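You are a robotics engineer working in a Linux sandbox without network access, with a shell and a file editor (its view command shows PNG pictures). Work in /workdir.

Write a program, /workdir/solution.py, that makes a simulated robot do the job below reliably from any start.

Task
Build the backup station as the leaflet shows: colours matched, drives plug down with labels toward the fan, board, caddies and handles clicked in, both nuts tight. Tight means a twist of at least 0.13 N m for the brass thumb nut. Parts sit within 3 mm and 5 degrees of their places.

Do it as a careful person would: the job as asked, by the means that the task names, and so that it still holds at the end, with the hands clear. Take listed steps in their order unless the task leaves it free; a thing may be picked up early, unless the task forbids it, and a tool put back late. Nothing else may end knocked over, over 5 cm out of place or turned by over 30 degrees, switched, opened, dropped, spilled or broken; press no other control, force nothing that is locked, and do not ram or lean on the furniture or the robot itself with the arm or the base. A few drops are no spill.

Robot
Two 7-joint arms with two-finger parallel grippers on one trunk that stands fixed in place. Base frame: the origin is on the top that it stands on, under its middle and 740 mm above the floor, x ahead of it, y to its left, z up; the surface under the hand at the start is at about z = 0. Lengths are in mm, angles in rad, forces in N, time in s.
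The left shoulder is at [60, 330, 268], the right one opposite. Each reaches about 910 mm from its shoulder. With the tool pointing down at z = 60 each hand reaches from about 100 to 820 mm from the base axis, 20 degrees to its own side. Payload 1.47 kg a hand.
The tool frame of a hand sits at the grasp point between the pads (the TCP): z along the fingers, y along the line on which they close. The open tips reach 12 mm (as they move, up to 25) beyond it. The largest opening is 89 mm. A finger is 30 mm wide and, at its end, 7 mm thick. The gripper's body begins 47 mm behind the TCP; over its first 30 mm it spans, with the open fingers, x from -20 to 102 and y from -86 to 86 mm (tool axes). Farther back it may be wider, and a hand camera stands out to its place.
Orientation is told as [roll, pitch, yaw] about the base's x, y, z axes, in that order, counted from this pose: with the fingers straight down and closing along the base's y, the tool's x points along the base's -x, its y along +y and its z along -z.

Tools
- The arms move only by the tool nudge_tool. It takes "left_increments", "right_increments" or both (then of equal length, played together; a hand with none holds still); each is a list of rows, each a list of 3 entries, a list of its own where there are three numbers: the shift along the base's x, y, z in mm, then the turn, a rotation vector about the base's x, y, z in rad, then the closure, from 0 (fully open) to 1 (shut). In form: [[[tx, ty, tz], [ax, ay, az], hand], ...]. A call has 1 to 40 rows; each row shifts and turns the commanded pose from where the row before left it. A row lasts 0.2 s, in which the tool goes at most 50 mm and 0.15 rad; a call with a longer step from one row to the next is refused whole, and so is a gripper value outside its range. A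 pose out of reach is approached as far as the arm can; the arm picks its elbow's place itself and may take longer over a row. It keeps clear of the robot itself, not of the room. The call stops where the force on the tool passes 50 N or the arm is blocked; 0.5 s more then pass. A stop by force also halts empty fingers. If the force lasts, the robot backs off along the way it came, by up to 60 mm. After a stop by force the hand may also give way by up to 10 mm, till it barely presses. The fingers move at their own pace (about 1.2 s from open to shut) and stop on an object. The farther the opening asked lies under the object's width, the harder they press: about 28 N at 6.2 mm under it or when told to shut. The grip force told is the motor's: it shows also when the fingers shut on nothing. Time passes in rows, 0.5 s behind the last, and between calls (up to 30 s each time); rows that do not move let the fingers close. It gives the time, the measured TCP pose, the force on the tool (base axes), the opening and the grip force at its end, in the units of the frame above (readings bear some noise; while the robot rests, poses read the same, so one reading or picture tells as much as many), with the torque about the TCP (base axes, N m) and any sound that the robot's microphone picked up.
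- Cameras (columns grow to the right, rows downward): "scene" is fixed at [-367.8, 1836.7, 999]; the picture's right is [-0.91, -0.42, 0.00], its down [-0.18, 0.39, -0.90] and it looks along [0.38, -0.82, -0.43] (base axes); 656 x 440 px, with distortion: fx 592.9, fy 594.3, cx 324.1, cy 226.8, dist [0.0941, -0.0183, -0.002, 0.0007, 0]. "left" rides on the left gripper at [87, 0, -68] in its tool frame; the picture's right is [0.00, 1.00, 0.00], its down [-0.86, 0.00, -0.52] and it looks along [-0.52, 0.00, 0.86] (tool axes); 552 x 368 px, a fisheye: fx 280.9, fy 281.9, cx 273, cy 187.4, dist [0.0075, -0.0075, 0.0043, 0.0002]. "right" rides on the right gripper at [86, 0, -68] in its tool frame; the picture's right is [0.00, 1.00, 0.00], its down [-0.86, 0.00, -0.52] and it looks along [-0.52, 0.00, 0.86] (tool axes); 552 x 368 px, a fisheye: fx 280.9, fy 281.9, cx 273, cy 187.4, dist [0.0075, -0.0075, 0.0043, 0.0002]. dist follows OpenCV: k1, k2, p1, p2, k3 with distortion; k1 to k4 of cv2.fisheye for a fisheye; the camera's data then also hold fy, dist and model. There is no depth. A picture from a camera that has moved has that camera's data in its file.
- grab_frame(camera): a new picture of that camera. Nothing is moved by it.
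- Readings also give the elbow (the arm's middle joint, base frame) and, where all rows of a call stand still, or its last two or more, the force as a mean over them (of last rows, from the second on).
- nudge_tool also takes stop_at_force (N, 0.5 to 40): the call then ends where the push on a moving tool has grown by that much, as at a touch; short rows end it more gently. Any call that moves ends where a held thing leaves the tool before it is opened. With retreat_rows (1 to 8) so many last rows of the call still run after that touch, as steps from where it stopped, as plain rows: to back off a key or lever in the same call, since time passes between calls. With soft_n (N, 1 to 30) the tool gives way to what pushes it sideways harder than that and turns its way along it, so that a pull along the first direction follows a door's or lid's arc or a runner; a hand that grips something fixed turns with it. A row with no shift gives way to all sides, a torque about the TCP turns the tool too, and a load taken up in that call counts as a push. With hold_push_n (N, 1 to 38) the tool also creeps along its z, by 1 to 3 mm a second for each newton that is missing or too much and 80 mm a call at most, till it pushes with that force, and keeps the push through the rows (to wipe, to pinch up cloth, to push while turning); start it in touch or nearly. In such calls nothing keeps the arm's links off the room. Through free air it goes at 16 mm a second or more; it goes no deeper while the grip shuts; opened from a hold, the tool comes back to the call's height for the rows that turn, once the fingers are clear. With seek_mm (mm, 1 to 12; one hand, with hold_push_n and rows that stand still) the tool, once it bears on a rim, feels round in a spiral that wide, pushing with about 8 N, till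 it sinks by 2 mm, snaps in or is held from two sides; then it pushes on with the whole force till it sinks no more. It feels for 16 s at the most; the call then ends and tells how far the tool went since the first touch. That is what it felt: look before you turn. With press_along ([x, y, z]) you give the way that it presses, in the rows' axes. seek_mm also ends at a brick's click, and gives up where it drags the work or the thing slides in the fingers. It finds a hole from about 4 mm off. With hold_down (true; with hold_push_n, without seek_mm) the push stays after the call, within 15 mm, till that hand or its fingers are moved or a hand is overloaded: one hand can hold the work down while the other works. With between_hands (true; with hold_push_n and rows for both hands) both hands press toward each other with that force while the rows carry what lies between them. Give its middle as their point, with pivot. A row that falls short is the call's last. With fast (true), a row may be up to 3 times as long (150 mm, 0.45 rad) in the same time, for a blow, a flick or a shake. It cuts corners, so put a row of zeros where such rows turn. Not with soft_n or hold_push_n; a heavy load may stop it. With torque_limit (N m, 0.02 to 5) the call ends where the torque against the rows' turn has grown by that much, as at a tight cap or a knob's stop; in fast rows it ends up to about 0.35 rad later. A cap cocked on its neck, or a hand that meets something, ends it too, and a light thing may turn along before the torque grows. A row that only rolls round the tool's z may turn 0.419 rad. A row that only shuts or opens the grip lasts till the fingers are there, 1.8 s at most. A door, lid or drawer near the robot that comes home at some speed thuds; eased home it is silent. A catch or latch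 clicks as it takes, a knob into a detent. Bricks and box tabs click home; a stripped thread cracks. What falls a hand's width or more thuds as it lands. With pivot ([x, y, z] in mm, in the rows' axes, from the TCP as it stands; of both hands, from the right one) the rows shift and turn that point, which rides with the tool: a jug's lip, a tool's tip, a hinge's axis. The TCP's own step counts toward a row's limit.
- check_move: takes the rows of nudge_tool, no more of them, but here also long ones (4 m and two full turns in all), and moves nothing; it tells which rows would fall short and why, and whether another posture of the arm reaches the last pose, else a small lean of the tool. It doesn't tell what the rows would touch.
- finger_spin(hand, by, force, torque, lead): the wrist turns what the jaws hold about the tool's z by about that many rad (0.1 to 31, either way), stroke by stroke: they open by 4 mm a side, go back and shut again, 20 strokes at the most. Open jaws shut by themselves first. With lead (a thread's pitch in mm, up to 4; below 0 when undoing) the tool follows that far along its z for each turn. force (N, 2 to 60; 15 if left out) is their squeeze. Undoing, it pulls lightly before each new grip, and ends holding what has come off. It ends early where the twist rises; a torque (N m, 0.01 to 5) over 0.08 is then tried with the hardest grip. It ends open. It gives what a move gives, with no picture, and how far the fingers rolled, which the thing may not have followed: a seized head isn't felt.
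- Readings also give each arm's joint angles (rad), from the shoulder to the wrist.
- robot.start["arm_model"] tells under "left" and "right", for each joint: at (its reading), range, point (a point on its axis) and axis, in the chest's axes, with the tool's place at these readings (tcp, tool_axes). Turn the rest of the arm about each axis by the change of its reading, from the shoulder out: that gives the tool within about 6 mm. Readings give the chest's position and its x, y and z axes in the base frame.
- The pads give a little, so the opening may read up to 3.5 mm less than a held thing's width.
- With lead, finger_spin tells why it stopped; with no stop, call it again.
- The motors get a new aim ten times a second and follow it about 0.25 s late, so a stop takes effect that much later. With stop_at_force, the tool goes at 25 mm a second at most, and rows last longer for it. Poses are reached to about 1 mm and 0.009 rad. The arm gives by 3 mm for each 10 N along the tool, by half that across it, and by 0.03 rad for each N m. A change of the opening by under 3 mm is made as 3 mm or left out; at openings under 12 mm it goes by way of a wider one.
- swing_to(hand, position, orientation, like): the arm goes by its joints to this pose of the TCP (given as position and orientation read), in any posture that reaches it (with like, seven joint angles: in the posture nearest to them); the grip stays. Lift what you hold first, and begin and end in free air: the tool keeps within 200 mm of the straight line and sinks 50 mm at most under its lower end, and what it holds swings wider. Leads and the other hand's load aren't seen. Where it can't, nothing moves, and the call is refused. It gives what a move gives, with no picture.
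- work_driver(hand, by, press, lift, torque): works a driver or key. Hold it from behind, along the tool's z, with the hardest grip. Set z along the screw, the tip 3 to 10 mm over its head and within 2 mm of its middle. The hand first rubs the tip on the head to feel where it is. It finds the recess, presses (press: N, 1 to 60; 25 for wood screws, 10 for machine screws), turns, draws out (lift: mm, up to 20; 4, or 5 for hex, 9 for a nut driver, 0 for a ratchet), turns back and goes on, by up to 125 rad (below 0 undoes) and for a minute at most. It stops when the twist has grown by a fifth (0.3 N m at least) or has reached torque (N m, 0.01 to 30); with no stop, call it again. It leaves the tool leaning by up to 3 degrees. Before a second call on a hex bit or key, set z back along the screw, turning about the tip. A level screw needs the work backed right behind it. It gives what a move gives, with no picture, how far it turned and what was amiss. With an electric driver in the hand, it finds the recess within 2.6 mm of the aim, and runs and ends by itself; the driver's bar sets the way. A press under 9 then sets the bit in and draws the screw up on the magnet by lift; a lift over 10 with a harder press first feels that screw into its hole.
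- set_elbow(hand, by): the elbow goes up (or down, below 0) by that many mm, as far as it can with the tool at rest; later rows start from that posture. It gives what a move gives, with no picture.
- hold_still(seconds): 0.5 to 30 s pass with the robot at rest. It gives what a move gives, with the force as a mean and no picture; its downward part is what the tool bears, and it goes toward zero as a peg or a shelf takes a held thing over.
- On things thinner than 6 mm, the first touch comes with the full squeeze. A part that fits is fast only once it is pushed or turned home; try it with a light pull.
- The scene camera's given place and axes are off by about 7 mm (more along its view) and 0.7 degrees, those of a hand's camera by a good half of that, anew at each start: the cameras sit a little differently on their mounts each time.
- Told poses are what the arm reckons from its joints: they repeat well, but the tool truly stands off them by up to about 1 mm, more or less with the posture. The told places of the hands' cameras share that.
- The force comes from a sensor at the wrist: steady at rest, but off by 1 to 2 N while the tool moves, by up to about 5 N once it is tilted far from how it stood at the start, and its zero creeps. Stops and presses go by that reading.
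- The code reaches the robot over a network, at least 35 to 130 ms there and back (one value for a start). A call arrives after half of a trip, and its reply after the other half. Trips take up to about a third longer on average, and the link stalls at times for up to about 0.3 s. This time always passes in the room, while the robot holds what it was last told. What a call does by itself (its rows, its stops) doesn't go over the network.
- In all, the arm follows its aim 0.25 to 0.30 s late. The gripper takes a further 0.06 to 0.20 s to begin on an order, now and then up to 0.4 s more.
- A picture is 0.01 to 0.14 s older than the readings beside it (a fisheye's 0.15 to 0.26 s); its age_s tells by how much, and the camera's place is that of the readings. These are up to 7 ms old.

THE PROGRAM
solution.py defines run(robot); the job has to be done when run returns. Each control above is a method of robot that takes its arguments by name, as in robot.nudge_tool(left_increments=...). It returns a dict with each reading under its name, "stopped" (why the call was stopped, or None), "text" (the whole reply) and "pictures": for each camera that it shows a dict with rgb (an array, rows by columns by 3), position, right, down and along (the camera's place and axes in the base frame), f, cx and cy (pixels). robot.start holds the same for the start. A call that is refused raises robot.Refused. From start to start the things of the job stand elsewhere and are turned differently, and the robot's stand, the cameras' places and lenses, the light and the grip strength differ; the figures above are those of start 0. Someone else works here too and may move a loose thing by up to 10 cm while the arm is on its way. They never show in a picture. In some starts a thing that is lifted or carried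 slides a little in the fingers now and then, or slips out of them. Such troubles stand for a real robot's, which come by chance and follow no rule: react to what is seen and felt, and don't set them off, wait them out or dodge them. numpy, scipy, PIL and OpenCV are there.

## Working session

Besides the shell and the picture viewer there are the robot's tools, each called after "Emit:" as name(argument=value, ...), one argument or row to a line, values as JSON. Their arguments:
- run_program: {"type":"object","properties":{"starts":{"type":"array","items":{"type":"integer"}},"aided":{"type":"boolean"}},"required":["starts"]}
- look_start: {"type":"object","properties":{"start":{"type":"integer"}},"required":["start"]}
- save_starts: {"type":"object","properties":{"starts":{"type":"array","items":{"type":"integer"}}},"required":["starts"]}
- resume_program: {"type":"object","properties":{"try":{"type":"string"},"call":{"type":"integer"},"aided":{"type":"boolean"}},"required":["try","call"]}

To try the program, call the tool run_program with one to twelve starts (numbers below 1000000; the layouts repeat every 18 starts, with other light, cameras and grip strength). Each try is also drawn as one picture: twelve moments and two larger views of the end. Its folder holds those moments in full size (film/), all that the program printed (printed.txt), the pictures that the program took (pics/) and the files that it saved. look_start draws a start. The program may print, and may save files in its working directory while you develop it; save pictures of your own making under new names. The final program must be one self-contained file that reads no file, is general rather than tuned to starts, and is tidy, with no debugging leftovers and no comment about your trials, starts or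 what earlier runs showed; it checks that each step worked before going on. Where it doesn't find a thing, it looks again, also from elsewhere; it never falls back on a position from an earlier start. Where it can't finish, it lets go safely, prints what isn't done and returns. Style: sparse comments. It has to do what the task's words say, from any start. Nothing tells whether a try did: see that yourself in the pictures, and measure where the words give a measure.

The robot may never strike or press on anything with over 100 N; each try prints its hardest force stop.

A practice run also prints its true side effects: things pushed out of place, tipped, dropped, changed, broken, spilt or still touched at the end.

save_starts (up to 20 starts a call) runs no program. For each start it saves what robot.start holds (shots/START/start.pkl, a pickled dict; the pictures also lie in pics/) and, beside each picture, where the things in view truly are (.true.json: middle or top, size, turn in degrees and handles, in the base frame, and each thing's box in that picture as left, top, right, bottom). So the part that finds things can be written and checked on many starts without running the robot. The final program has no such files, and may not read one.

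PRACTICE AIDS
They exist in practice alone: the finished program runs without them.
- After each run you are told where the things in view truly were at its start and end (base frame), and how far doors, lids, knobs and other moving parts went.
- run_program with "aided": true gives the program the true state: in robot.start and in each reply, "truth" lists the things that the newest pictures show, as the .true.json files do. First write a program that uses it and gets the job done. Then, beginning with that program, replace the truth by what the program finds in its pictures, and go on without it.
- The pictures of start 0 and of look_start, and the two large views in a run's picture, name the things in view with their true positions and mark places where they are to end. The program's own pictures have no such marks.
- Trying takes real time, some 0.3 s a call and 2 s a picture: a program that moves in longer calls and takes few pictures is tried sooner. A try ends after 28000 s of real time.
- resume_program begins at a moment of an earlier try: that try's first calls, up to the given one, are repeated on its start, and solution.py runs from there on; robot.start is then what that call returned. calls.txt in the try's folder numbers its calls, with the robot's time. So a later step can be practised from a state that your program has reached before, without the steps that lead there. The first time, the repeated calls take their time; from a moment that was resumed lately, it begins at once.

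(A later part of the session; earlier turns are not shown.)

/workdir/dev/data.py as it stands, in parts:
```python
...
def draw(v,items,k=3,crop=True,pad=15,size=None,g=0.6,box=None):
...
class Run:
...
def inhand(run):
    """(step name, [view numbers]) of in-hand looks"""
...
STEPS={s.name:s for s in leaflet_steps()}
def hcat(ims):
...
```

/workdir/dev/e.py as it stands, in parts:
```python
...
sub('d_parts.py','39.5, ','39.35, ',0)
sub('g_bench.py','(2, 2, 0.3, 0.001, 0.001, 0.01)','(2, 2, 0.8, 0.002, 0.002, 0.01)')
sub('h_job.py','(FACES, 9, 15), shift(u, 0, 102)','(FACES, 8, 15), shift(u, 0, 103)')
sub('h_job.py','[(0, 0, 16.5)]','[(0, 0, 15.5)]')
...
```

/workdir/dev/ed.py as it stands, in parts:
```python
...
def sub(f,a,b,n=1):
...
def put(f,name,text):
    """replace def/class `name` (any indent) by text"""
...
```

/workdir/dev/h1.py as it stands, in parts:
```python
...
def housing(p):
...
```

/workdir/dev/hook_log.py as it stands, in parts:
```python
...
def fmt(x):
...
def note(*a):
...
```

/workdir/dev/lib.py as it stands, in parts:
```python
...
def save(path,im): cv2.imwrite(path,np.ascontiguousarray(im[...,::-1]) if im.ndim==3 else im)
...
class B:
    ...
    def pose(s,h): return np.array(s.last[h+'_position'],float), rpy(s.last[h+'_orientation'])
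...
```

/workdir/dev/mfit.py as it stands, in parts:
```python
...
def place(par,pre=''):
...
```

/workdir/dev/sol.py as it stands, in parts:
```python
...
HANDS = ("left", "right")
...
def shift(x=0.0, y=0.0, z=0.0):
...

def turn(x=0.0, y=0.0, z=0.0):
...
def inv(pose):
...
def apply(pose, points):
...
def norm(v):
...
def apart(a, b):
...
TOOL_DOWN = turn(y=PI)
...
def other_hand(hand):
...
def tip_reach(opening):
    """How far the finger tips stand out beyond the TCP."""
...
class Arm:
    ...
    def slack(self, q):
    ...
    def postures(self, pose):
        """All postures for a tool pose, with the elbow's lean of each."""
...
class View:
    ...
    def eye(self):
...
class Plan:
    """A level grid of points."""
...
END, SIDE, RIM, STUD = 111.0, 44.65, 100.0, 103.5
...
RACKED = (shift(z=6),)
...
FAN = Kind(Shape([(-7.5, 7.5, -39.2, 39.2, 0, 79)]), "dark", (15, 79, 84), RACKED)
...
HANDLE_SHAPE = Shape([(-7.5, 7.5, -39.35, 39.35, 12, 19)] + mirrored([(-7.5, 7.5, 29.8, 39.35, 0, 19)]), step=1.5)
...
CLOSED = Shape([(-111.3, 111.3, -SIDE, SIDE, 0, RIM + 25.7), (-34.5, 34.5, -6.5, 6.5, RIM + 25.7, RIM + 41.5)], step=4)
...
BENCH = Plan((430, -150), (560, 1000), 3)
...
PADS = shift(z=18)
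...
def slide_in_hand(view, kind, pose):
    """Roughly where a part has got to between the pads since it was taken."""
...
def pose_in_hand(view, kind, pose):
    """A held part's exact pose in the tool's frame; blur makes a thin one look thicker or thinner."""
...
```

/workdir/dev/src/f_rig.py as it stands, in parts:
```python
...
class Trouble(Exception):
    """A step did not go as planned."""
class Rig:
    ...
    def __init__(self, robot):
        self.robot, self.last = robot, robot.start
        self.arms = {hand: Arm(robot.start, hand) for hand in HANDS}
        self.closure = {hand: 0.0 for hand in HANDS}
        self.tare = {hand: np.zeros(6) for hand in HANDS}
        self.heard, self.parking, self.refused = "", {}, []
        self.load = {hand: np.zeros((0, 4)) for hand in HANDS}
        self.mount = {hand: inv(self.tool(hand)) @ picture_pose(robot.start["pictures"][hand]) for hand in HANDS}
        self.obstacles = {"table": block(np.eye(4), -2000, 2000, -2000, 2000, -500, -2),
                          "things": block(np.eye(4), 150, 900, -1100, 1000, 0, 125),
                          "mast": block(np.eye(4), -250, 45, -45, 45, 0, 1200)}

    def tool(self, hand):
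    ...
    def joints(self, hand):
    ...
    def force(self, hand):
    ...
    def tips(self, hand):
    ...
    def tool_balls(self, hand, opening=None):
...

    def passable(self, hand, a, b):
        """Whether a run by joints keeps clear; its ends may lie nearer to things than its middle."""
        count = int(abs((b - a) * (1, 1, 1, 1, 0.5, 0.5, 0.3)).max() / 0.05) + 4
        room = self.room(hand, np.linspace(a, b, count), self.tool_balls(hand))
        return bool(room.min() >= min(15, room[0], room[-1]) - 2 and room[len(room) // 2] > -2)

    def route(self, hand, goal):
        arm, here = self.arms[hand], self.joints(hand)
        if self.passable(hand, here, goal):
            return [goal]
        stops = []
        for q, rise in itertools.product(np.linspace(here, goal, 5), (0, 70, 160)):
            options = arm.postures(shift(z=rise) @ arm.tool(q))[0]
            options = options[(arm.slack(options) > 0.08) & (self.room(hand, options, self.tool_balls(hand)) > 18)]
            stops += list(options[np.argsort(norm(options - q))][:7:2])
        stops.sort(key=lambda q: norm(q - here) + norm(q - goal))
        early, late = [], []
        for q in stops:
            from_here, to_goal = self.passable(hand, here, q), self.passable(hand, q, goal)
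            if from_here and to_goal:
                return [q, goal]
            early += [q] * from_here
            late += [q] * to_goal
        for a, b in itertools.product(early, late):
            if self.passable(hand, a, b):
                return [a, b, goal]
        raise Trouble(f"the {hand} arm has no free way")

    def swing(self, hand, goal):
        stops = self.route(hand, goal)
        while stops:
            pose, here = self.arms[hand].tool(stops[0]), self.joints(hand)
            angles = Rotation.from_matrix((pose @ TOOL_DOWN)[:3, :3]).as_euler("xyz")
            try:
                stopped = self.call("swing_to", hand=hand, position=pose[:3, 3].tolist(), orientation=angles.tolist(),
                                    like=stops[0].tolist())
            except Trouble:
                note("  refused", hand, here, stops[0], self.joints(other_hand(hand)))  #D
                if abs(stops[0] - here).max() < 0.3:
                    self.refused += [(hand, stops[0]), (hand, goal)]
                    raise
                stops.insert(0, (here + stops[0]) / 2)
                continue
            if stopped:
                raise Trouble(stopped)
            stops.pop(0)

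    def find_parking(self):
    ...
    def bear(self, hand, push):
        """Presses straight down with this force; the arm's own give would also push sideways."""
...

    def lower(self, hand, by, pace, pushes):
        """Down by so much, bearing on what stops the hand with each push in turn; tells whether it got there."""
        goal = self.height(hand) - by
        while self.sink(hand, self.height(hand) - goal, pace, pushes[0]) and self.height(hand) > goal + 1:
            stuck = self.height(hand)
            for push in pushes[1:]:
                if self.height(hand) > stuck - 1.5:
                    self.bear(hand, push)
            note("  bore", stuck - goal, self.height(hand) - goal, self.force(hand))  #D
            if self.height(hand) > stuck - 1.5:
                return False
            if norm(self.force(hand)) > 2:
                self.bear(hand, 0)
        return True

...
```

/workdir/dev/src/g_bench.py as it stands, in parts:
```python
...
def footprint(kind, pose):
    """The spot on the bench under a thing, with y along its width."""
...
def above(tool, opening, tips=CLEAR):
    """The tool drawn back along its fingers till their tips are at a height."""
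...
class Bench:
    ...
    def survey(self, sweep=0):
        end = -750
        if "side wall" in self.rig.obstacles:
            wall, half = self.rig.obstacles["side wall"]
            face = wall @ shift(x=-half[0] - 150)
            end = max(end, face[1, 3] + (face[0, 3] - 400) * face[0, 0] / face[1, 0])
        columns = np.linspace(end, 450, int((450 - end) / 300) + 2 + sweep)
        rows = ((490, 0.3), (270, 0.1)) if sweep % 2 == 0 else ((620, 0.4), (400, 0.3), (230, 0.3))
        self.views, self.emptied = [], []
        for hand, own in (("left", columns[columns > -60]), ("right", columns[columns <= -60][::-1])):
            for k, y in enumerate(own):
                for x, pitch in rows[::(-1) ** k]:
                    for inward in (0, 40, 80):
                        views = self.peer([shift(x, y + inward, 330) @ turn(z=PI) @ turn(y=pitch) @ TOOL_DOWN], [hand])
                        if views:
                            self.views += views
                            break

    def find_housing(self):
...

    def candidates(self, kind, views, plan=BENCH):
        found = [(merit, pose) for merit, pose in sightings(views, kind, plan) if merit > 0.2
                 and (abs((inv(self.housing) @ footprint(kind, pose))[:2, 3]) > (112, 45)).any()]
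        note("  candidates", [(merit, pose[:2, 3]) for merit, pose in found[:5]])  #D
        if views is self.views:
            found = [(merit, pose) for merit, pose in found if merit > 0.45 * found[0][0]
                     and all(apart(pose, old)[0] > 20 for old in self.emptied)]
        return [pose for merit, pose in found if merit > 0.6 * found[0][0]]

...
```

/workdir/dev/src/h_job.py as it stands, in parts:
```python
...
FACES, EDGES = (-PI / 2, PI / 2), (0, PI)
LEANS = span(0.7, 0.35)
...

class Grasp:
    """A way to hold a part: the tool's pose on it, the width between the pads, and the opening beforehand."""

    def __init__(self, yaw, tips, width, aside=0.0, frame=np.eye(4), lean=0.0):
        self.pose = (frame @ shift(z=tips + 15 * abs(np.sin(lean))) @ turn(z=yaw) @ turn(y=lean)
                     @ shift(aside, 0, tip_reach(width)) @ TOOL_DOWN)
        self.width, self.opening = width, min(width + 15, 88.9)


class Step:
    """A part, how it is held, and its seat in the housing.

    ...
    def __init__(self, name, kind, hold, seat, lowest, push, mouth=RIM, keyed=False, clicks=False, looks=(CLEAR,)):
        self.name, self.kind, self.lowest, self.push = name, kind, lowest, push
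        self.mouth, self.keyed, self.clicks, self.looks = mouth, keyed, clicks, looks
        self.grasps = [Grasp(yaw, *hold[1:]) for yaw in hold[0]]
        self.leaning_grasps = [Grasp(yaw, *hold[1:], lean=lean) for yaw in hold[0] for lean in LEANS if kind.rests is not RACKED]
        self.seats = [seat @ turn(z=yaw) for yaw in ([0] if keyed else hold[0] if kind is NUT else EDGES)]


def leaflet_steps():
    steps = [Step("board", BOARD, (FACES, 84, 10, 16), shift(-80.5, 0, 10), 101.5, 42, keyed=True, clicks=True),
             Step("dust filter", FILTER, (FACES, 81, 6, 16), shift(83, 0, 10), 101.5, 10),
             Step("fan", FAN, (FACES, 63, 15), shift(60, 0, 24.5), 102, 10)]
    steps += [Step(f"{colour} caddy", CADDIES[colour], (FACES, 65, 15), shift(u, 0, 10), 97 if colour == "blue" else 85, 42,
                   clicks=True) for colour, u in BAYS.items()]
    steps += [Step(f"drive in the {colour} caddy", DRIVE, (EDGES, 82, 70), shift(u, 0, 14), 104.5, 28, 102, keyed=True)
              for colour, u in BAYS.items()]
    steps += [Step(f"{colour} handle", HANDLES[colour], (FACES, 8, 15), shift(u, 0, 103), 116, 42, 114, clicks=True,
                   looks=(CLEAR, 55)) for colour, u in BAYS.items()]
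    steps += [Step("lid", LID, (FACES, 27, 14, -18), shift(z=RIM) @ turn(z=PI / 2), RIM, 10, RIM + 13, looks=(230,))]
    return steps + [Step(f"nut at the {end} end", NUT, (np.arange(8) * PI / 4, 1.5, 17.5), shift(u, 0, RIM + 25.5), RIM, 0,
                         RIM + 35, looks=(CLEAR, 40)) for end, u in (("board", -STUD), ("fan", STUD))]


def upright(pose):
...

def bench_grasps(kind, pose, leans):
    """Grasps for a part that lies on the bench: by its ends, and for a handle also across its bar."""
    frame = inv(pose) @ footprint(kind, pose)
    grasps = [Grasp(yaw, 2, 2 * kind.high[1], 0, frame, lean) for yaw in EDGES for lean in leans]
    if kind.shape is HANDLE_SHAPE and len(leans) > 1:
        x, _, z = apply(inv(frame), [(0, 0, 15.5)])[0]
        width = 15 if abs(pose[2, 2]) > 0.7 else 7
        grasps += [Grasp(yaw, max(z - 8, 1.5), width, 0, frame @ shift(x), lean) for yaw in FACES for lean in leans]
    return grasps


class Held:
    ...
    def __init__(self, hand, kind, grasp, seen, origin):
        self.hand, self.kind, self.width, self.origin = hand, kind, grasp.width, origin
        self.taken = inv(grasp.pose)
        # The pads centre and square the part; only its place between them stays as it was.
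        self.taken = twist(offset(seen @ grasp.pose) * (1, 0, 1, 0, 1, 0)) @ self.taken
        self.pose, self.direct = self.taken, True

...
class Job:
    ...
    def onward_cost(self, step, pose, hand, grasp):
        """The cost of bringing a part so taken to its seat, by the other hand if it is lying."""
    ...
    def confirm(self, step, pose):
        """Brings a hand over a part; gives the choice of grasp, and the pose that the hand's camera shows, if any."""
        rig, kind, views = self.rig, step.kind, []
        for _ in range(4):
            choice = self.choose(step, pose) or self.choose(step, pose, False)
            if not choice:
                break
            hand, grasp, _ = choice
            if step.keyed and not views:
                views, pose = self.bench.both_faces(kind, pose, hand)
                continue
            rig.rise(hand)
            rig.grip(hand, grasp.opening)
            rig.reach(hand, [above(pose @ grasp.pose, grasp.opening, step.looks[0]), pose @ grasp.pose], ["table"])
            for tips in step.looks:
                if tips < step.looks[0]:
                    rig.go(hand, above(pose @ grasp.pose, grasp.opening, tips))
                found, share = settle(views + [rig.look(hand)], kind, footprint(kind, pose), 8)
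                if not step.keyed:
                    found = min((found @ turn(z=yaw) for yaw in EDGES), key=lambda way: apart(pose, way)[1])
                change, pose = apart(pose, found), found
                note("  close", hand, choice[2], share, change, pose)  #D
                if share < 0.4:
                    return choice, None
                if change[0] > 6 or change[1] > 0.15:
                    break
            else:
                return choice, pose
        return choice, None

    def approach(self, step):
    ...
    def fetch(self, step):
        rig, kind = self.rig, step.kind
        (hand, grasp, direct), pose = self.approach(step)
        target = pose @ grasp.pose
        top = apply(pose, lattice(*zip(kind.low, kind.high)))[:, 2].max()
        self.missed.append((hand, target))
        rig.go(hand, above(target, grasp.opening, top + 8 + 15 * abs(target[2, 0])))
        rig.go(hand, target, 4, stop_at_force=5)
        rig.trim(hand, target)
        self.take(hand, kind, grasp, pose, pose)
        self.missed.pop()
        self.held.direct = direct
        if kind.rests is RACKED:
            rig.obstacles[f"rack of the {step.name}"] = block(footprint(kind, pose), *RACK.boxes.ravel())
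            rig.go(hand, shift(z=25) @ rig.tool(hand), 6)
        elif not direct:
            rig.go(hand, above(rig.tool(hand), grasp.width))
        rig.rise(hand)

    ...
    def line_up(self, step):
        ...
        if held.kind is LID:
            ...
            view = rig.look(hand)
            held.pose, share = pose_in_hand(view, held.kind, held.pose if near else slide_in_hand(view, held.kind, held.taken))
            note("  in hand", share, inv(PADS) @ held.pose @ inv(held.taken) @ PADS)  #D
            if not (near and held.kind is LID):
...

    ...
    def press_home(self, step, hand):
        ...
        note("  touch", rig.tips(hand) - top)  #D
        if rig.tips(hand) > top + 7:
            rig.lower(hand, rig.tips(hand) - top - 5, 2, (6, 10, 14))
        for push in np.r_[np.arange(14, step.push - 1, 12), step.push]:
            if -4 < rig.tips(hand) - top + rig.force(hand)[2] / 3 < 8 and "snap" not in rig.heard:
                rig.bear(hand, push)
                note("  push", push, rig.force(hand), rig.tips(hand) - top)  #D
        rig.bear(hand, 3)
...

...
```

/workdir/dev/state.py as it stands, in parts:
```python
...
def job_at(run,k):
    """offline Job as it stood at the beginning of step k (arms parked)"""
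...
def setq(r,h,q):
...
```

View /tmp/a.png

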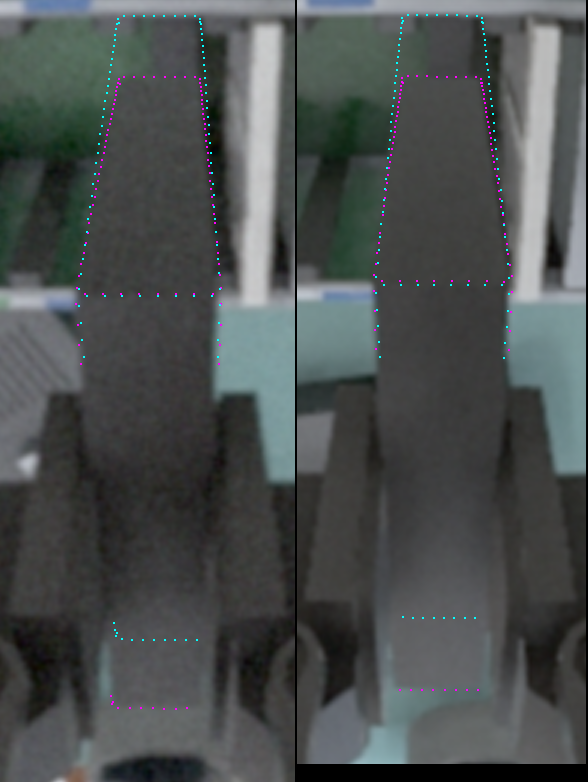

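```bash
cd /workdir/dev; cat > ih.py <<'EOF'
from state import *
import sys
for run in sys.argv[1:]:
  for d in sorted(glob.glob('/workdir/runs/'+run)):
    run=os.path.basename(d); R=Run(run)
    for name,ks in inhand(run):
        kind=STEPS[name].kind; cur=None
        for k in ks:
            v=R[k]
            if not v.extra or not v.extra[1]: continue
            t=v.extra[1][0]; cur=t if cur is None else cur
            f=[pose_in_hand(v,kind,p) for p in (cur,slide_in_hand(v,kind,t))]
            w=int(f[1][1]>f[0][1]+0.03)
            if apart(f[0][0],f[1][0])[0]>1: print(run[-7:],name[:14],k,*['%.2f %s'%(s,fmt(inv(PADS)@q@inv(t)@PADS)) for q,s in f],w)
            cur=f[w][0]
EOF
./py ih.py '012*' '018*'
```

```text
start19 board 19 0.43 <-0.0 -0.1 0.2|1 -1 -0> 0.47 <-0.6 -0.1 1.0|1 -2 -0> 1
start19 board 20 0.47 <-0.7 -0.1 1.1|-1 -4 0> 0.43 <-0.1 -0.0 0.6|-5 4 -1> 0
start19 fan 31 0.68 <-0.2 0.1 0.6|14 -0 -0> 0.63 <0.6 -0.0 -1.3|18 39 1> 0
start19 yellow caddy 42 0.68 <0.2 -0.1 -0.2|-0 4 0> 0.74 <-0.4 -0.2 3.9|1 -3 3> 1
start19 yellow caddy 43 0.74 <-0.4 -0.3 4.0|0 -4 5> 0.61 <-0.3 -0.2 3.7|1 55 3> 0
start20 board 21 0.47 <0.3 0.0 0.0|7 1 3> 0.62 <-0.1 -0.0 4.5|11 -61 1> 1
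start27 green caddy 36 0.82 <-0.6 -0.4 0.8|3 -4 6> 0.74 <0.7 -0.2 0.9|9 29 -3> 0
start27 drive in the y 91 0.75 <-0.9 -0.1 0.8|2 -6 -0> 0.56 <0.8 0.0 0.3|3 114 -0> 0
start36 fan 33 0.62 <-0.1 -0.1 0.0|0 1 -1> 0.42 <1.2 -0.4 8.0|8 167 -2> 0
start36 fan 38 0.69 <-0.9 -0.2 0.9|3 -6 -2> 0.65 <0.0 -0.1 0.0|2 0 -1> 0
start36 green caddy 46 0.70 <-0.1 -0.3 0.1|-4 -4 3> 0.58 <1.4 -0.1 -0.9|-4 64 2> 0
start38 fan 29 0.55 <-0.5 -0.2 -0.1|3 0 -1> 0.34 <0.7 -0.1 10.5|9 207 -1> 0
start38 fan 33 0.72 <-1.0 -0.2 0.7|3 1 -2> 0.70 <-0.5 -0.2 0.1|3 5 -1> 0
start38 fan 34 0.69 <-1.0 -0.2 0.7|3 1 -2> 0.60 <1.0 -0.2 -0.5|2 41 -0> 0
start38 blue caddy 38 0.78 <-0.4 -0.0 0.5|-2 -7 1> 0.59 <1.0 0.1 -1.0|-5 63 2> 0
start40 fan 36 0.55 <-0.3 -0.2 0.0|1 0 -1> 0.32 <0.3 -0.0 9.5|1 177 -0> 0
start40 blue caddy 45 0.74 <-0.6 -0.3 0.3|-0 -2 6> 0.68 <0.7 -0.2 -1.1|7 66 2> 0
start40 green caddy 49 0.78 <-0.4 0.0 0.5|-1 -9 -2> 0.64 <0.7 -0.1 -0.7|-3 60 -1> 0
start43 board 20 0.47 <-0.3 0.1 0.1|-6 -3 2> 0.46 <-0.7 0.1 1.1|-2 -4 0> 0
start43 blue caddy 31 0.74 <-0.3 -0.3 0.2|2 -3 8> 0.76 <-1.2 -0.3 2.3|2 3 8> 0
start43 blue caddy 32 0.76 <-0.4 -0.4 0.4|2 -3 10> 0.62 <0.0 -0.3 0.0|4 62 6> 0
start43 green caddy 39 0.75 <-0.3 0.0 0.2|5 -1 -4> 0.68 <0.3 0.0 -0.0|5 64 -2> 0
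start47 blue caddy 33 0.76 <-0.6 -0.1 0.6|4 -5 5> 0.67 <1.5 0.0 -1.3|6 63 3> 0
```

```bash
cd /workdir/dev; cat > /tmp/e1.py <<'EOF'
from ed import *
put('h_job.py','Grasp','''
class Grasp:
    """A way to hold a part: the tool's pose on it, the width between the pads, and the opening beforehand.

    One that is not direct only serves to move the part to a better place."""

    def __init__(self, yaw, tips, width, aside=0.0, frame=np.eye(4), lean=0.0, direct=True):
        self.pose = (frame @ shift(z=tips + 15 * abs(np.sin(lean))) @ turn(z=yaw) @ turn(y=lean)
                     @ shift(aside, 0, tip_reach(width)) @ TOOL_DOWN)
        self.width, self.opening, self.direct = width, min(width + 15, 88.9), direct
''')
sub('h_job.py','''        self.leaning_grasps = [Grasp(yaw, *hold[1:], lean=lean) for yaw in hold[0] for lean in LEANS if kind.rests is not RACKED]
''','''        if kind.rests is RACKED:
            self.other_grasps = [Grasp(yaw, hold[1] + 7, *hold[2:]) for yaw in hold[0]]
        else:
            self.other_grasps = [Grasp(yaw, *hold[1:], lean=lean, direct=False) for yaw in hold[0] for lean in LEANS]
''')
put('h_job.py','bench_grasps','''
def bench_grasps(kind, pose, direct):
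    """Grasps for a part that lies on the bench: by its ends, and for a handle also across its bar."""
    frame, leans = inv(pose) @ footprint(kind, pose), [0] if direct else LEANS
    grasps = [Grasp(yaw, 2, 2 * kind.high[1], 0, frame, lean, direct) for yaw in EDGES for lean in leans]
    if kind.shape is HANDLE_SHAPE and not direct:
        x, _, z = apply(inv(frame), [(0, 0, 15.5)])[0]
        width = 15 if abs(pose[2, 2]) > 0.7 else 7
        grasps += [Grasp(yaw, max(z - 8, 1.5), width, 0, frame @ shift(x), lean, False) for yaw in FACES for lean in leans]
    return grasps
''')
put('h_job.py','choose','''
    def choose(self, step, pose):
        """The easiest hand and grasp for a part, if there is any."""
        options = [(np.inf, None, None)]
        for best, standing in ((True, step.grasps), (False, step.other_grasps)):
            for hand, grasp in itertools.product(HANDS, standing if upright(pose) else bench_grasps(step.kind, pose, best)):
                hover = above(pose @ grasp.pose, grasp.opening, step.looks[0])
                cost = self.rig.plan(hand, [hover, pose @ grasp.pose], grasp.opening, ["table"])[0]
                if cost < np.inf:
                    cost += np.minimum(apart(hover, self.rig.tool(hand)), (100, 1)) @ (0.003, 0.3)
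                    cost += self.onward_cost(step, pose, hand, grasp) if grasp.direct else 6 * hover[2, 2]
                    cost += 3 * sum(hand == old and apart(hover, way)[1] < 0.2 for old, way in self.missed)
                    options.append((cost, hand, grasp))
            cost, hand, grasp = min(options, key=lambda option: option[0])
            if cost < np.inf:
                return hand, grasp
        return None
''')
sub('h_job.py','choice = self.choose(step, pose) or self.choose(step, pose, False)','choice = self.choose(step, pose)')
sub('h_job.py','''            if not choice:
                break
            hand, grasp, _ = choice''','''            if not choice:
                note("  no grasp", pose)  #D
                break
            hand, grasp = choice''')
sub('h_job.py','hand, choice[2], share','hand, grasp.direct, share')
sub('h_job.py','(hand, grasp, direct), pose = self.approach(step)','(hand, grasp), pose = self.approach(step)')
sub('h_job.py','''        self.held.direct = direct
''','')
sub('h_job.py','elif not direct:','elif not grasp.direct:')
sub('h_job.py','self.pose, self.direct = self.taken, True','self.pose, self.direct = self.taken, grasp.direct')
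sub('h_job.py','''            held.pose, share = pose_in_hand(view, held.kind, held.pose if near else slide_in_hand(view, held.kind, held.taken))
''','''            kept, slid = (pose_in_hand(view, held.kind, guess) for guess in (held.pose, slide_in_hand(view, held.kind, held.taken)))
            held.pose, share = slid if slid[1] > kept[1] + 0.03 else kept
''')
sub('h_job.py','''        if rig.tips(hand) > top + 7:
            rig.lower(hand, rig.tips(hand) - top - 5, 2, (6, 10, 14))
        for push in np.r_[np.arange(14, step.push - 1, 12), step.push]:
            if -4 < rig.tips(hand) - top + rig.force(hand)[2] / 3 < 8 and "snap" not in rig.heard:
                rig.bear(hand, push)
''','''        for push in (13, 25, 35, 44):
            if push <= step.push and (push < 30 or rig.tips(hand) < top + 5) and "snap" not in rig.heard:
                rig.press(hand, push, top - 4)
''')
sub('h_job.py',', 42, keyed',', 44, keyed')
sub('h_job.py','85, 42,','85, 44,')
sub('h_job.py','116, 42,','116, 44,')
sub('h_job.py','101.5, 10),','101.5, 13),')
sub('h_job.py','102, 10)]','102, 13)]')
sub('h_job.py','104.5, 28,','104.5, 25,')
sub('h_job.py','RIM, 10, RIM + 13','RIM, 13, RIM + 13')
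sub('f_rig.py','''    def lower(self''','''    def press(self, hand, push, lowest):
        """Follows what gives way under this force, no farther than to a height of the tips."""
        for _ in range(10):
            if self.force(hand)[2] < 0.85 * push and self.tips(hand) > lowest:
                self.bear(hand, push)

    def lower(self''')
put('f_rig.py','route','''
    def route(self, hand, goal):
        arm, here = self.arms[hand], self.joints(hand)
        if self.passable(hand, here, goal):
            return [goal]
        stops = self.visited[hand][-25:] + [self.parking[hand]]
        for q, rise in itertools.product(np.linspace(here, goal, 5), (0, 70, 160)):
            options = arm.postures(shift(z=rise) @ arm.tool(q))[0]
            options = options[(arm.slack(options) > 0.08) & (self.room(hand, options, self.tool_balls(hand)) > 18)]
            stops += list(options[np.argsort(norm(options - q))][:7:2])
        stops.sort(key=lambda q: norm(q - here) + norm(q - goal))
        ways = [[here]]
        for way in ways:
            unreached = []
            for q in stops:
                if not self.passable(hand, way[-1], q, (len(way) == 1, False)):
                    unreached.append(q)
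                elif self.passable(hand, q, goal, (False, True)):
                    return way[1:] + [q, goal]
                else:
                    ways.append(way + [q])
            stops = unreached
        note("  no way", hand, here, goal, self.joints(other_hand(hand)))  #D
        raise Trouble(f"the {hand} arm has no free way")
''')
put('f_rig.py','passable','''
    def passable(self, hand, a, b, tight_ends=(True, True)):
        """Whether a run by joints keeps clear; its tight ends may lie nearer to things than its middle."""
        count = int(abs((b - a) * (1, 1, 1, 1, 0.5, 0.5, 0.3)).max() / 0.05) + 4
        room = self.room(hand, np.linspace(a, b, count), self.tool_balls(hand))
        return bool(room.min() >= min([15, *room[[0, -1]][list(tight_ends)]]) - 2 and room[len(room) // 2] > -2)
''')
sub('f_rig.py','''            stops.pop(0)
''','''            self.visited[hand].append(stops.pop(0))
''')
sub('f_rig.py','''        self.heard, self.parking, self.refused = "", {}, []
''','''        self.heard, self.parking, self.refused = "", {}, []
        self.visited = {hand: [] for hand in HANDS}
''')
sub('g_bench.py','''    def candidates(self, kind, views, plan=BENCH):
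''','''    def candidates(self, kind, views, plan=None):
        plan = plan or Plan((430, self.housing[1, 3]), (430, 530), 3)
''')
sub('g_bench.py','if merit > 0.6 * found[0][0]]','if merit > 0.7 * found[0][0]]')
sub('g_bench.py','''        self.views, self.emptied = [], []
        for hand, own''','''        seen = []
        for hand, own''')
sub('g_bench.py','''                            self.views += views
                            break
''','''                            seen += views
                            break
        self.views, self.emptied = seen or self.views, []
''')
EOF
./py /tmp/e1.py; ./mk hook_log.py hook_a.py; cat > /tmp/t.py <<'EOF'
from state import *
j=job_at('018_start37',2); s=STEPS['fan']; r=j.rig; r.visited={h:[] for h in HANDS}
c=j.bench.candidates(FAN,j.bench.views); h,g=j.choose(s,c[0]); print(h,fmt(g.pose))
q=r.plan(h,[above(c[0]@g.pose,30)])[1]; print(r.route(h,q))
q=r.plan(h,[above(shift(450,700)@TOOL_DOWN,30)])[1]; setq(r,h,q); q=r.plan(h,[above(shift(300,-100)@TOOL_DOWN,30)])[1];  print(r.route(h,q))
EOF
./py /tmp/t.py
```

```text
  candidates [[0.47 [481.0 167.8]] [0.30 [479.8 209.7]] [0.30 [489.9 317.9]] [0.28 [484.9 248.5]] [0.28 [391.8 -404.3]]]
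left <0.0 0.0 95.0|-2221 2221 0>
[array([ 0.37,  0.  ,  0.  ,  2.2 , -0.  ,  0.94,  0.29])]
[array([ 1.06,  0.13,  0.  ,  2.04,  0.  ,  0.97, -2.08])]
```

Emit:
run_program(
  starts=[36,37,56,57,58,61,65,71],
)

```text
start 36: the program ran to its end; ended at 1234 s after 862 calls; force stops 0; side effects: wn nut is still touched; picture: runs/019_start36/film.png
truly, at the start (base frame, mm): backup station housing middle [458.0, -16.0, 68.0], turned -98.0 degrees; backup drive middle [498.0, 317.0, 56.0], turned -94.0 degrees; backup drive middle [495.0, 279.0, 56.0], turned 86.0 degrees; backup drive middle [493.0, 241.0, 56.0], turned 86.0 degrees; backup drive middle [490.0, 204.0, 56.0], turned -94.0 degrees; case fan middle [487.0, 160.0, 46.0], turned -94.0 degrees; dust filter middle [384.0, -446.0, 55.0], turned -87.0 degrees; station lid middle [270.0, -6.0, 21.0], turned 24.0 degrees; red caddy middle [376.0, -278.0, 52.0], turned -87.0 degrees; red caddy handle middle [651.0, 238.0, 8.0], turned -12.0 degrees; yellow caddy middle [381.0, -367.0, 52.0], turned -87.0 degrees; yellow caddy handle middle [305.0, 356.0, 8.0], turned -132.0 degrees; green caddy middle [374.0, -233.0, 52.0], turned -87.0 degrees; green caddy handle middle [363.0, 141.0, 8.0], turned 107.0 degrees; blue caddy middle [378.0, -323.0, 52.0], turned -87.0 degrees; blue caddy handle middle [249.0, 212.0, 8.0], turned -137.0 degrees
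truly, at the end (base frame, mm): backup station housing middle [458.0, -16.0, 68.0], turned -98.0 degrees; station lid middle [458.0, -16.0, 121.0], turned 82.0 degrees; brass thumb nut middle [474.0, 87.0, 160.0], turned 126.0 degrees; brass thumb nut middle [270.0, -230.0, 5.0], turned 93.0 degrees; drive rack middle [492.0, 237.0, 13.0], turned -94.0 degrees; backup leaflet middle [662.0, -48.0, 133.0], turned -97.0 degrees; caddy rack middle [379.0, -341.0, 13.0], turned -87.0 degrees; white contact bridge middle [479.0, 493.0, 20.0], turned -97.0 degrees; locking pin middle [407.0, 501.0, 14.0], turned -97.0 degrees
nut at the board end: stopped in row 6 (left hand): the held thing left the tool; the commanded pose is now the measured one; trying again
nut at the board end: the housing is not where it was; trying again
nut at the board end: the housing is not where it was; trying again

start 37: the program ran to its end; ended at 1861 s after 1052 calls; force stops 0; side effects: none; picture: runs/019_start37/film.png
truly, at the start (base frame, mm): backup station housing middle [476.0, 3.0, 68.0], turned -91.0 degrees; backup drive middle [491.0, 325.0, 56.0], turned -94.0 degrees; backup drive middle [489.0, 287.0, 56.0], turned 86.0 degrees; backup drive middle [486.0, 249.0, 56.0], turned 86.0 degrees; backup drive middle [483.0, 211.0, 56.0], turned -94.0 degrees; case fan middle [480.0, 167.0, 46.0], turned -94.0 degrees; dust filter middle [388.0, -412.0, 55.0], turned -93.0 degrees; station lid middle [297.0, 10.0, 21.0], turned -92.0 degrees; red caddy middle [396.0, -243.0, 52.0], turned -93.0 degrees; red caddy handle middle [369.0, 267.0, 10.0], turned -76.0 degrees; yellow caddy middle [392.0, -333.0, 52.0], turned -93.0 degrees; yellow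 caddy handle middle [258.0, 356.0, 8.0], turned -89.0 degrees; green caddy middle [398.0, -199.0, 52.0], turned -93.0 degrees; green caddy handle middle [337.0, 171.0, 10.0], turned -124.0 degrees; blue caddy middle [394.0, -288.0, 52.0], turned -93.0 degrees; blue caddy handle middle [204.0, 239.0, 8.0], turned 160.0 degrees
truly, at the end (base frame, mm): backup station housing middle [475.0, 3.0, 68.0], turned -91.0 degrees; station lid middle [475.0, 3.0, 121.0], turned -91.0 degrees; brass thumb nut middle [476.0, 107.0, 131.0], turned -165.0 degrees; brass thumb nut middle [474.0, -101.0, 131.0], turned -76.0 degrees; backup leaflet middle [642.0, -20.0, 133.0], turned -93.0 degrees; caddy rack middle [393.0, -307.0, 13.0], turned -93.0 degrees; locking pin middle [351.0, 511.0, 14.0], turned -93.0 degrees; locking pin middle [353.0, 551.0, 14.0], turned -93.0 degrees; white contact bridge middle [424.0, 507.0, 20.0], turned -93.0 degrees; white thermal switch middle [355.0, 591.0, 20.0], turned -93.0 degrees; drive rack middle [484.0, 245.0, 13.0], turned -94.0 degrees; blue contact bridge middle [426.0, 547.0, 20.0], turned -93.0 degrees; contact block middle [399.0, 568.0, 8.0], turned -93.0 degrees; red contact bridge middle [428.0, 587.0, 20.0], turned -93.0 degrees; yellow fuse middle [357.0, 631.0, 20.0], turned -93.0 degrees; white contact bridge middle [430.0, 627.0, 20.0], turned -93.0 degrees
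red handle: it was not found within reach; trying again
nut at the fan end: the housing is not where it was; trying again

start 56: the program ran to its end; ended at 1185 s after 821 calls; force stops 0; side effects: wn nut is still touched; picture: runs/019_start56/film.png
truly, at the start (base frame, mm): backup station housing middle [418.0, -93.0, 68.0], turned -106.0 degrees; backup drive middle [519.0, 235.0, 56.0], turned -99.0 degrees; backup drive middle [513.0, 197.0, 56.0], turned 81.0 degrees; backup drive middle [507.0, 160.0, 56.0], turned 81.0 degrees; backup drive middle [502.0, 122.0, 56.0], turned -99.0 degrees; case fan middle [495.0, 79.0, 46.0], turned -99.0 degrees; dust filter middle [356.0, -470.0, 55.0], turned -99.0 degrees; station lid middle [177.0, -114.0, 21.0], turned -146.0 degrees; red caddy middle [382.0, -303.0, 52.0], turned -99.0 degrees; red caddy handle middle [225.0, 40.0, 8.0], turned 107.0 degrees; yellow caddy middle [368.0, -392.0, 52.0], turned -99.0 degrees; yellow caddy handle middle [359.0, 283.0, 10.0], turned -97.0 degrees; green caddy middle [389.0, -259.0, 52.0], turned -99.0 degrees; green caddy handle middle [297.0, 140.0, 8.0], turned -7.0 degrees; blue caddy middle [375.0, -348.0, 52.0], turned -99.0 degrees; blue caddy handle middle [371.0, 72.0, 8.0], turned 163.0 degrees
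truly, at the end (base frame, mm): backup station housing middle [418.0, -93.0, 68.0], turned -107.0 degrees; station lid middle [418.0, -92.0, 121.0], turned -106.0 degrees; brass thumb nut middle [191.0, -347.0, 5.0], turned 45.0 degrees; brass thumb nut middle [448.0, 7.0, 160.0], turned 175.0 degrees; backup leaflet middle [628.0, -97.0, 133.0], turned -103.0 degrees; drive rack middle [507.0, 156.0, 13.0], turned -99.0 degrees; locking pin middle [437.0, 435.0, 14.0], turned -104.0 degrees; locking pin middle [446.0, 474.0, 14.0], turned -104.0 degrees; white thermal switch middle [456.0, 513.0, 20.0], turned -104.0 degrees; yellow fuse middle [466.0, 552.0, 20.0], turned -104.0 degrees; white contact bridge middle [507.0, 418.0, 20.0], turned -104.0 degrees; blue contact bridge middle [517.0, 456.0, 20.0], turned -104.0 degrees; contact block middle [495.0, 483.0, 8.0], turned -104.0 degrees; red contact bridge middle [527.0, 495.0, 20.0], turned -104.0 degrees; caddy rack middle [372.0, -365.0, 13.0], turned -99.0 degrees; white contact bridge middle [536.0, 534.0, 20.0], turned -104.0 degrees
red caddy: stopped in row 4 (right hand): the force on the tool changed by as much as was asked; the commanded pose now lies on the row's line, as far along as the tool got; trying again
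nut at the board end: the housing is not where it was; trying again
nut at the board end: the housing is not where it was; trying again
nut at the board end: the housing is not where it was; trying again

start 57: the program ran to its end; ended at 991 s after 680 calls; force stops 0; side effects: none; picture: runs/019_start57/film.png
truly, at the start (base frame, mm): backup station housing middle [426.0, 80.0, 68.0], turned -73.0 degrees; backup drive middle [418.0, 429.0, 56.0], turned -88.0 degrees; backup drive middle [419.0, 391.0, 56.0], turned 92.0 degrees; backup drive middle [420.0, 353.0, 56.0], turned 92.0 degrees; backup drive middle [421.0, 315.0, 56.0], turned -88.0 degrees; case fan middle [423.0, 271.0, 46.0], turned -88.0 degrees; dust filter middle [501.0, -325.0, 55.0], turned -68.0 degrees; station lid middle [210.0, -4.0, 21.0], turned -134.0 degrees; red caddy middle [438.0, -168.0, 52.0], turned -68.0 degrees; red caddy handle middle [525.0, 229.0, 8.0], turned -171.0 degrees; yellow caddy middle [472.0, -252.0, 52.0], turned -68.0 degrees; yellow caddy handle middle [148.0, 218.0, 8.0], turned 127.0 degrees; green caddy middle [421.0, -127.0, 52.0], turned -68.0 degrees; green caddy handle middle [465.0, 567.0, 8.0], turned 60.0 degrees; blue caddy middle [455.0, -210.0, 52.0], turned -68.0 degrees; blue caddy handle middle [272.0, 212.0, 8.0], turned -70.0 degrees
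truly, at the end (base frame, mm): backup station housing middle [426.0, 80.0, 68.0], turned -74.0 degrees; backup drive middle [435.0, 48.0, 64.0], turned -74.0 degrees; backup drive middle [419.0, 103.0, 64.0], turned -73.0 degrees; backup drive middle [411.0, 129.0, 64.0], turned -74.0 degrees; backup drive middle [427.0, 75.0, 64.0], turned -73.0 degrees; case fan middle [444.0, 21.0, 64.0], turned -74.0 degrees; dust filter middle [450.0, -1.0, 59.0], turned 106.0 degrees; station lid middle [210.0, -4.0, 21.0], turned -134.0 degrees; red caddy middle [411.0, 130.0, 56.0], turned -74.0 degrees; red caddy handle middle [525.0, 229.0, 8.0], turned -171.0 degrees; yellow caddy middle [419.0, 103.0, 56.0], turned -73.0 degrees; yellow caddy handle middle [148.0, 218.0, 8.0], turned 127.0 degrees; green caddy middle [427.0, 76.0, 56.0], turned -74.0 degrees; green caddy handle middle [465.0, 567.0, 8.0], turned 60.0 degrees; blue caddy middle [435.0, 49.0, 56.0], turned -73.0 degrees; blue caddy handle middle [435.0, 49.0, 112.0], turned -74.0 degrees
green handle: stopped in row 3 (left hand): the force on the tool changed by as much as was asked; the commanded pose now lies on the row's line, as far along as the tool got; trying again
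green handle: stopped in row 3 (left hand): the force on the tool changed by as much as was asked; the commanded pose now lies on the row's line, as far along as the tool got; trying again
green handle: stopped in row 2 (left hand): the force on the tool changed by as much as was asked; the commanded pose now lies on the row's line, as far along as the tool got; trying again

start 58: the program ran to its end; ended at 2170 s after 1601 calls; force stops 0; side effects: none; picture: runs/019_start58/film.png
truly, at the start (base frame, mm): backup station housing middle [481.0, -20.0, 68.0], turned -103.0 degrees; backup drive middle [481.0, 312.0, 56.0], turned -94.0 degrees; backup drive middle [478.0, 274.0, 56.0], turned 86.0 degrees; backup drive middle [475.0, 236.0, 56.0], turned 86.0 degrees; backup drive middle [473.0, 198.0, 56.0], turned -94.0 degrees; case fan middle [470.0, 154.0, 46.0], turned -94.0 degrees; dust filter middle [331.0, -425.0, 55.0], turned -103.0 degrees; station lid middle [290.0, 35.0, 21.0], turned 87.0 degrees; red caddy middle [368.0, -260.0, 52.0], turned -103.0 degrees; red caddy handle middle [195.0, 230.0, 8.0], turned -172.0 degrees; yellow caddy middle [348.0, -348.0, 52.0], turned -103.0 degrees; yellow caddy handle middle [244.0, 350.0, 8.0], turned -173.0 degrees; green caddy middle [378.0, -216.0, 52.0], turned -103.0 degrees; green caddy handle middle [359.0, 219.0, 10.0], turned -95.0 degrees; blue caddy middle [358.0, -304.0, 52.0], turned -103.0 degrees; blue caddy handle middle [360.0, 276.0, 10.0], turned -79.0 degrees
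truly, at the end (base frame, mm): backup station housing middle [481.0, -21.0, 68.0], turned -103.0 degrees; backup drive middle [474.0, -52.0, 64.0], turned -103.0 degrees; backup drive middle [480.0, -25.0, 64.0], turned -103.0 degrees; backup drive middle [493.0, 29.0, 64.0], turned -103.0 degrees; backup drive middle [487.0, 2.0, 64.0], turned -104.0 degrees; case fan middle [467.0, -80.0, 64.0], turned -103.0 degrees; dust filter middle [462.0, -103.0, 59.0], turned -103.0 degrees; station lid middle [290.0, 35.0, 21.0], turned 87.0 degrees; red caddy middle [493.0, 30.0, 56.0], turned -103.0 degrees; red caddy handle middle [195.0, 230.0, 8.0], turned -172.0 degrees; yellow caddy middle [487.0, 2.0, 56.0], turned -104.0 degrees; yellow caddy handle middle [244.0, 350.0, 8.0], turned -173.0 degrees; green caddy middle [480.0, -25.0, 56.0], turned -103.0 degrees; green caddy handle middle [340.0, -140.0, 10.0], turned 90.0 degrees; blue caddy middle [474.0, -52.0, 56.0], turned -104.0 degrees; blue caddy handle middle [474.0, -52.0, 112.0], turned -103.0 degrees
blue handle: it was not found within reach; trying again
blue handle: it was not found within reach; trying again
green handle: it was not found within reach; trying again
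green handle: it was not found within reach; trying again
green handle: it was not found within reach; trying again

start 61: the program ran to its end; ended at 1549 s after 1065 calls; force stops 0; side effects: none; picture: runs/019_start61/film.png
truly, at the start (base frame, mm): backup station housing middle [390.0, -96.0, 68.0], turned -92.0 degrees; backup drive middle [474.0, 274.0, 56.0], turned -104.0 degrees; backup drive middle [465.0, 237.0, 56.0], turned 76.0 degrees; backup drive middle [455.0, 201.0, 56.0], turned 76.0 degrees; backup drive middle [446.0, 164.0, 56.0], turned -104.0 degrees; case fan middle [435.0, 121.0, 46.0], turned -104.0 degrees; dust filter middle [323.0, -455.0, 55.0], turned -100.0 degrees; station lid middle [204.0, 99.0, 21.0], turned 165.0 degrees; red caddy middle [351.0, -289.0, 52.0], turned -100.0 degrees; red caddy handle middle [262.0, -121.0, 8.0], turned -153.0 degrees; yellow caddy middle [336.0, -377.0, 52.0], turned -100.0 degrees; yellow caddy handle middle [278.0, 189.0, 10.0], turned -132.0 degrees; green caddy middle [359.0, -244.0, 52.0], turned -100.0 degrees; green caddy handle middle [235.0, 330.0, 8.0], turned 93.0 degrees; blue caddy middle [344.0, -333.0, 52.0], turned -100.0 degrees; blue caddy handle middle [311.0, 241.0, 10.0], turned -105.0 degrees
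truly, at the end (base frame, mm): 
lid: stopped in row 7 (left hand): the held thing left the tool; the commanded pose is now the measured one; trying again
nut at the board end: stopped (left hand): the held thing left the tool; the commanded pose is now the measured one; trying again
nut at the board end: it cannot be taken in a way that leads to its seat; trying again
nut at the board end: stopped in row 7 (right hand): the held thing left the tool; the commanded pose is now the measured one; trying again

start 65: the program ran to its end; ended at 1501 s after 813 calls; force stops 0; side effects: none; picture: runs/019_start65/film.png
truly, at the start (base frame, mm): backup station housing middle [433.0, -309.0, 68.0], turned -86.0 degrees; backup drive middle [442.0, 70.0, 56.0], turned -85.0 degrees; backup drive middle [446.0, 32.0, 56.0], turned 95.0 degrees; backup drive middle [449.0, -6.0, 56.0], turned 95.0 degrees; backup drive middle [453.0, -43.0, 56.0], turned -85.0 degrees; case fan middle [457.0, -87.0, 46.0], turned -85.0 degrees; dust filter middle [483.0, -695.0, 55.0], turned -88.0 degrees; station lid middle [269.0, -451.0, 21.0], turned 105.0 degrees; red caddy middle [477.0, -526.0, 52.0], turned -88.0 degrees; red caddy handle middle [190.0, -42.0, 8.0], turned -10.0 degrees; yellow caddy middle [480.0, -616.0, 52.0], turned -88.0 degrees; yellow caddy handle middle [128.0, -60.0, 8.0], turned 151.0 degrees; green caddy middle [476.0, -481.0, 52.0], turned -88.0 degrees; green caddy handle middle [286.0, -247.0, 8.0], turned -96.0 degrees; blue caddy middle [479.0, -571.0, 52.0], turned -88.0 degrees; blue caddy handle middle [333.0, 10.0, 8.0], turned 167.0 degrees
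truly, at the end (base frame, mm): backup station housing middle [431.0, -309.0, 68.0], turned -87.0 degrees; backup drive middle [428.0, -257.0, 64.0], turned -87.0 degrees; backup drive middle [429.0, -285.0, 64.0], turned -86.0 degrees; backup drive middle [430.0, -313.0, 64.0], turned -87.0 degrees; station lid middle [430.0, -308.0, 121.0], turned 93.0 degrees; red caddy middle [428.0, -257.0, 56.0], turned -87.0 degrees; red caddy handle middle [428.0, -257.0, 112.0], turned -87.0 degrees; yellow caddy handle middle [429.0, -285.0, 112.0], turned 93.0 degrees; green caddy handle middle [431.0, -313.0, 112.0], turned 93.0 degrees; blue caddy handle middle [432.0, -341.0, 112.0], turned 94.0 degrees; controller board middle [426.0, -231.0, 60.0], turned -87.0 degrees; brass thumb nut middle [425.0, -205.0, 131.0], turned 11.0 degrees; brass thumb nut middle [436.0, -413.0, 131.0], turned 66.0 degrees; backup leaflet middle [632.0, -296.0, 133.0], turned -88.0 degrees; caddy rack middle [479.0, -589.0, 13.0], turned -88.0 degrees; white contact bridge middle [359.0, 328.0, 20.0], turned -88.0 degrees

start 71: the program ran to its end; ended at 1495 s after 949 calls; force stops 0; side effects: wn nut is still touched; picture: runs/019_start71/film.png
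truly, at the start (base frame, mm): backup station housing middle [483.0, -367.0, 68.0], turned 91.0 degrees; backup drive middle [492.0, -33.0, 56.0], turned -91.0 degrees; backup drive middle [492.0, -71.0, 56.0], turned 89.0 degrees; backup drive middle [491.0, -109.0, 56.0], turned 89.0 degrees; backup drive middle [491.0, -147.0, 56.0], turned -91.0 degrees; case fan middle [490.0, -191.0, 46.0], turned -91.0 degrees; dust filter middle [527.0, -744.0, 55.0], turned -85.0 degrees; station lid middle [342.0, -430.0, 21.0], turned -81.0 degrees; red caddy middle [513.0, -575.0, 52.0], turned -85.0 degrees; red caddy handle middle [330.0, -179.0, 8.0], turned 36.0 degrees; yellow caddy middle [521.0, -665.0, 52.0], turned -85.0 degrees; yellow caddy handle middle [240.0, -58.0, 8.0], turned -30.0 degrees; green caddy middle [510.0, -530.0, 52.0], turned -85.0 degrees; green caddy handle middle [371.0, -73.0, 8.0], turned 104.0 degrees; blue caddy middle [517.0, -620.0, 52.0], turned -85.0 degrees; blue caddy handle middle [217.0, -261.0, 8.0], turned -148.0 degrees
truly, at the end (base frame, mm): backup station housing middle [482.0, -368.0, 68.0], turned 91.0 degrees; station lid middle [482.0, -367.0, 121.0], turned -89.0 degrees; brass thumb nut middle [484.0, -472.0, 131.0], turned -162.0 degrees; brass thumb nut middle [479.0, -266.0, 160.0], turned -81.0 degrees; drive rack middle [491.0, -113.0, 13.0], turned -91.0 degrees; backup leaflet middle [679.0, -384.0, 133.0], turned -88.0 degrees; locking pin middle [342.0, 119.0, 14.0], turned -88.0 degrees; contact block middle [385.0, 181.0, 8.0], turned -88.0 degrees; caddy rack middle [519.0, -638.0, 13.0], turned -85.0 degrees
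nut at the board end: the housing is not where it was; trying again
nut at the fan end: the housing is not where it was; trying again
nut at the fan end: the housing is not where it was; trying again
nut at the fan end: the housing is not where it was; trying again
```

```bash
cd /workdir/dev; for s in 36 37 56 65 71; do ./st 019_start$s 'nut' | grep -e ' housing [0-9]' | awk -v s=$s '{printf "%s:%s %s %s %s  ", s,$2,$4,$5,$6}'; echo; done; cat > /tmp/t.py <<'EOF'
from state import *
ims=[]
for run in ('019_start36','019_start56','019_start71','019_start65'):
    k=inhand(run)[-1][1][-1]; v=Run(run)[k]
    ims.append(draw(v,[(CLOSED,v.extra[0])],2,box=(100,0,452,260),size=520))
save('/tmp/a.png',np.vstack([hcat(ims[:2]),hcat(ims[2:])]))
EOF
./py /tmp/t.py
```

```text
36:p119 0.37 <0.1 -1.2  36:p122 0.38 <-0.0 -1.1  36:p125 0.39 <0.0 -1.3  
37:p163 0.58 <-0.1 0.1  37:p164 0.64 <-0.1 0.0  37:p172 0.44 <0.5 1.5  37:p175 0.45 <0.4 1.4  37:p176 0.48 <0.0 0.1  
56:p117 0.43 <-1.3 0.3  56:p120 0.43 <-1.3 0.3  56:p123 0.39 <-1.3 0.2  56:p126 0.39 <-1.4 0.1  
65:p106 0.47 <-1.3 -0.3  65:p107 0.48 <-0.5 0.2  65:p111 0.78 <0.9 -0.6  65:p112 0.73 <0.2 -0.1  
71:p110 0.44 <-1.5 -2.3  71:p113 0.46 <-1.5 -2.3  71:p114 0.46 <-0.1 -0.6  71:p118 0.4 <2.5 0.2  71:p121 0.39 <2.5 0.1  71:p124 0.4 <2.4 0.2  71:p127 0.41 <2.8 0.2  
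```

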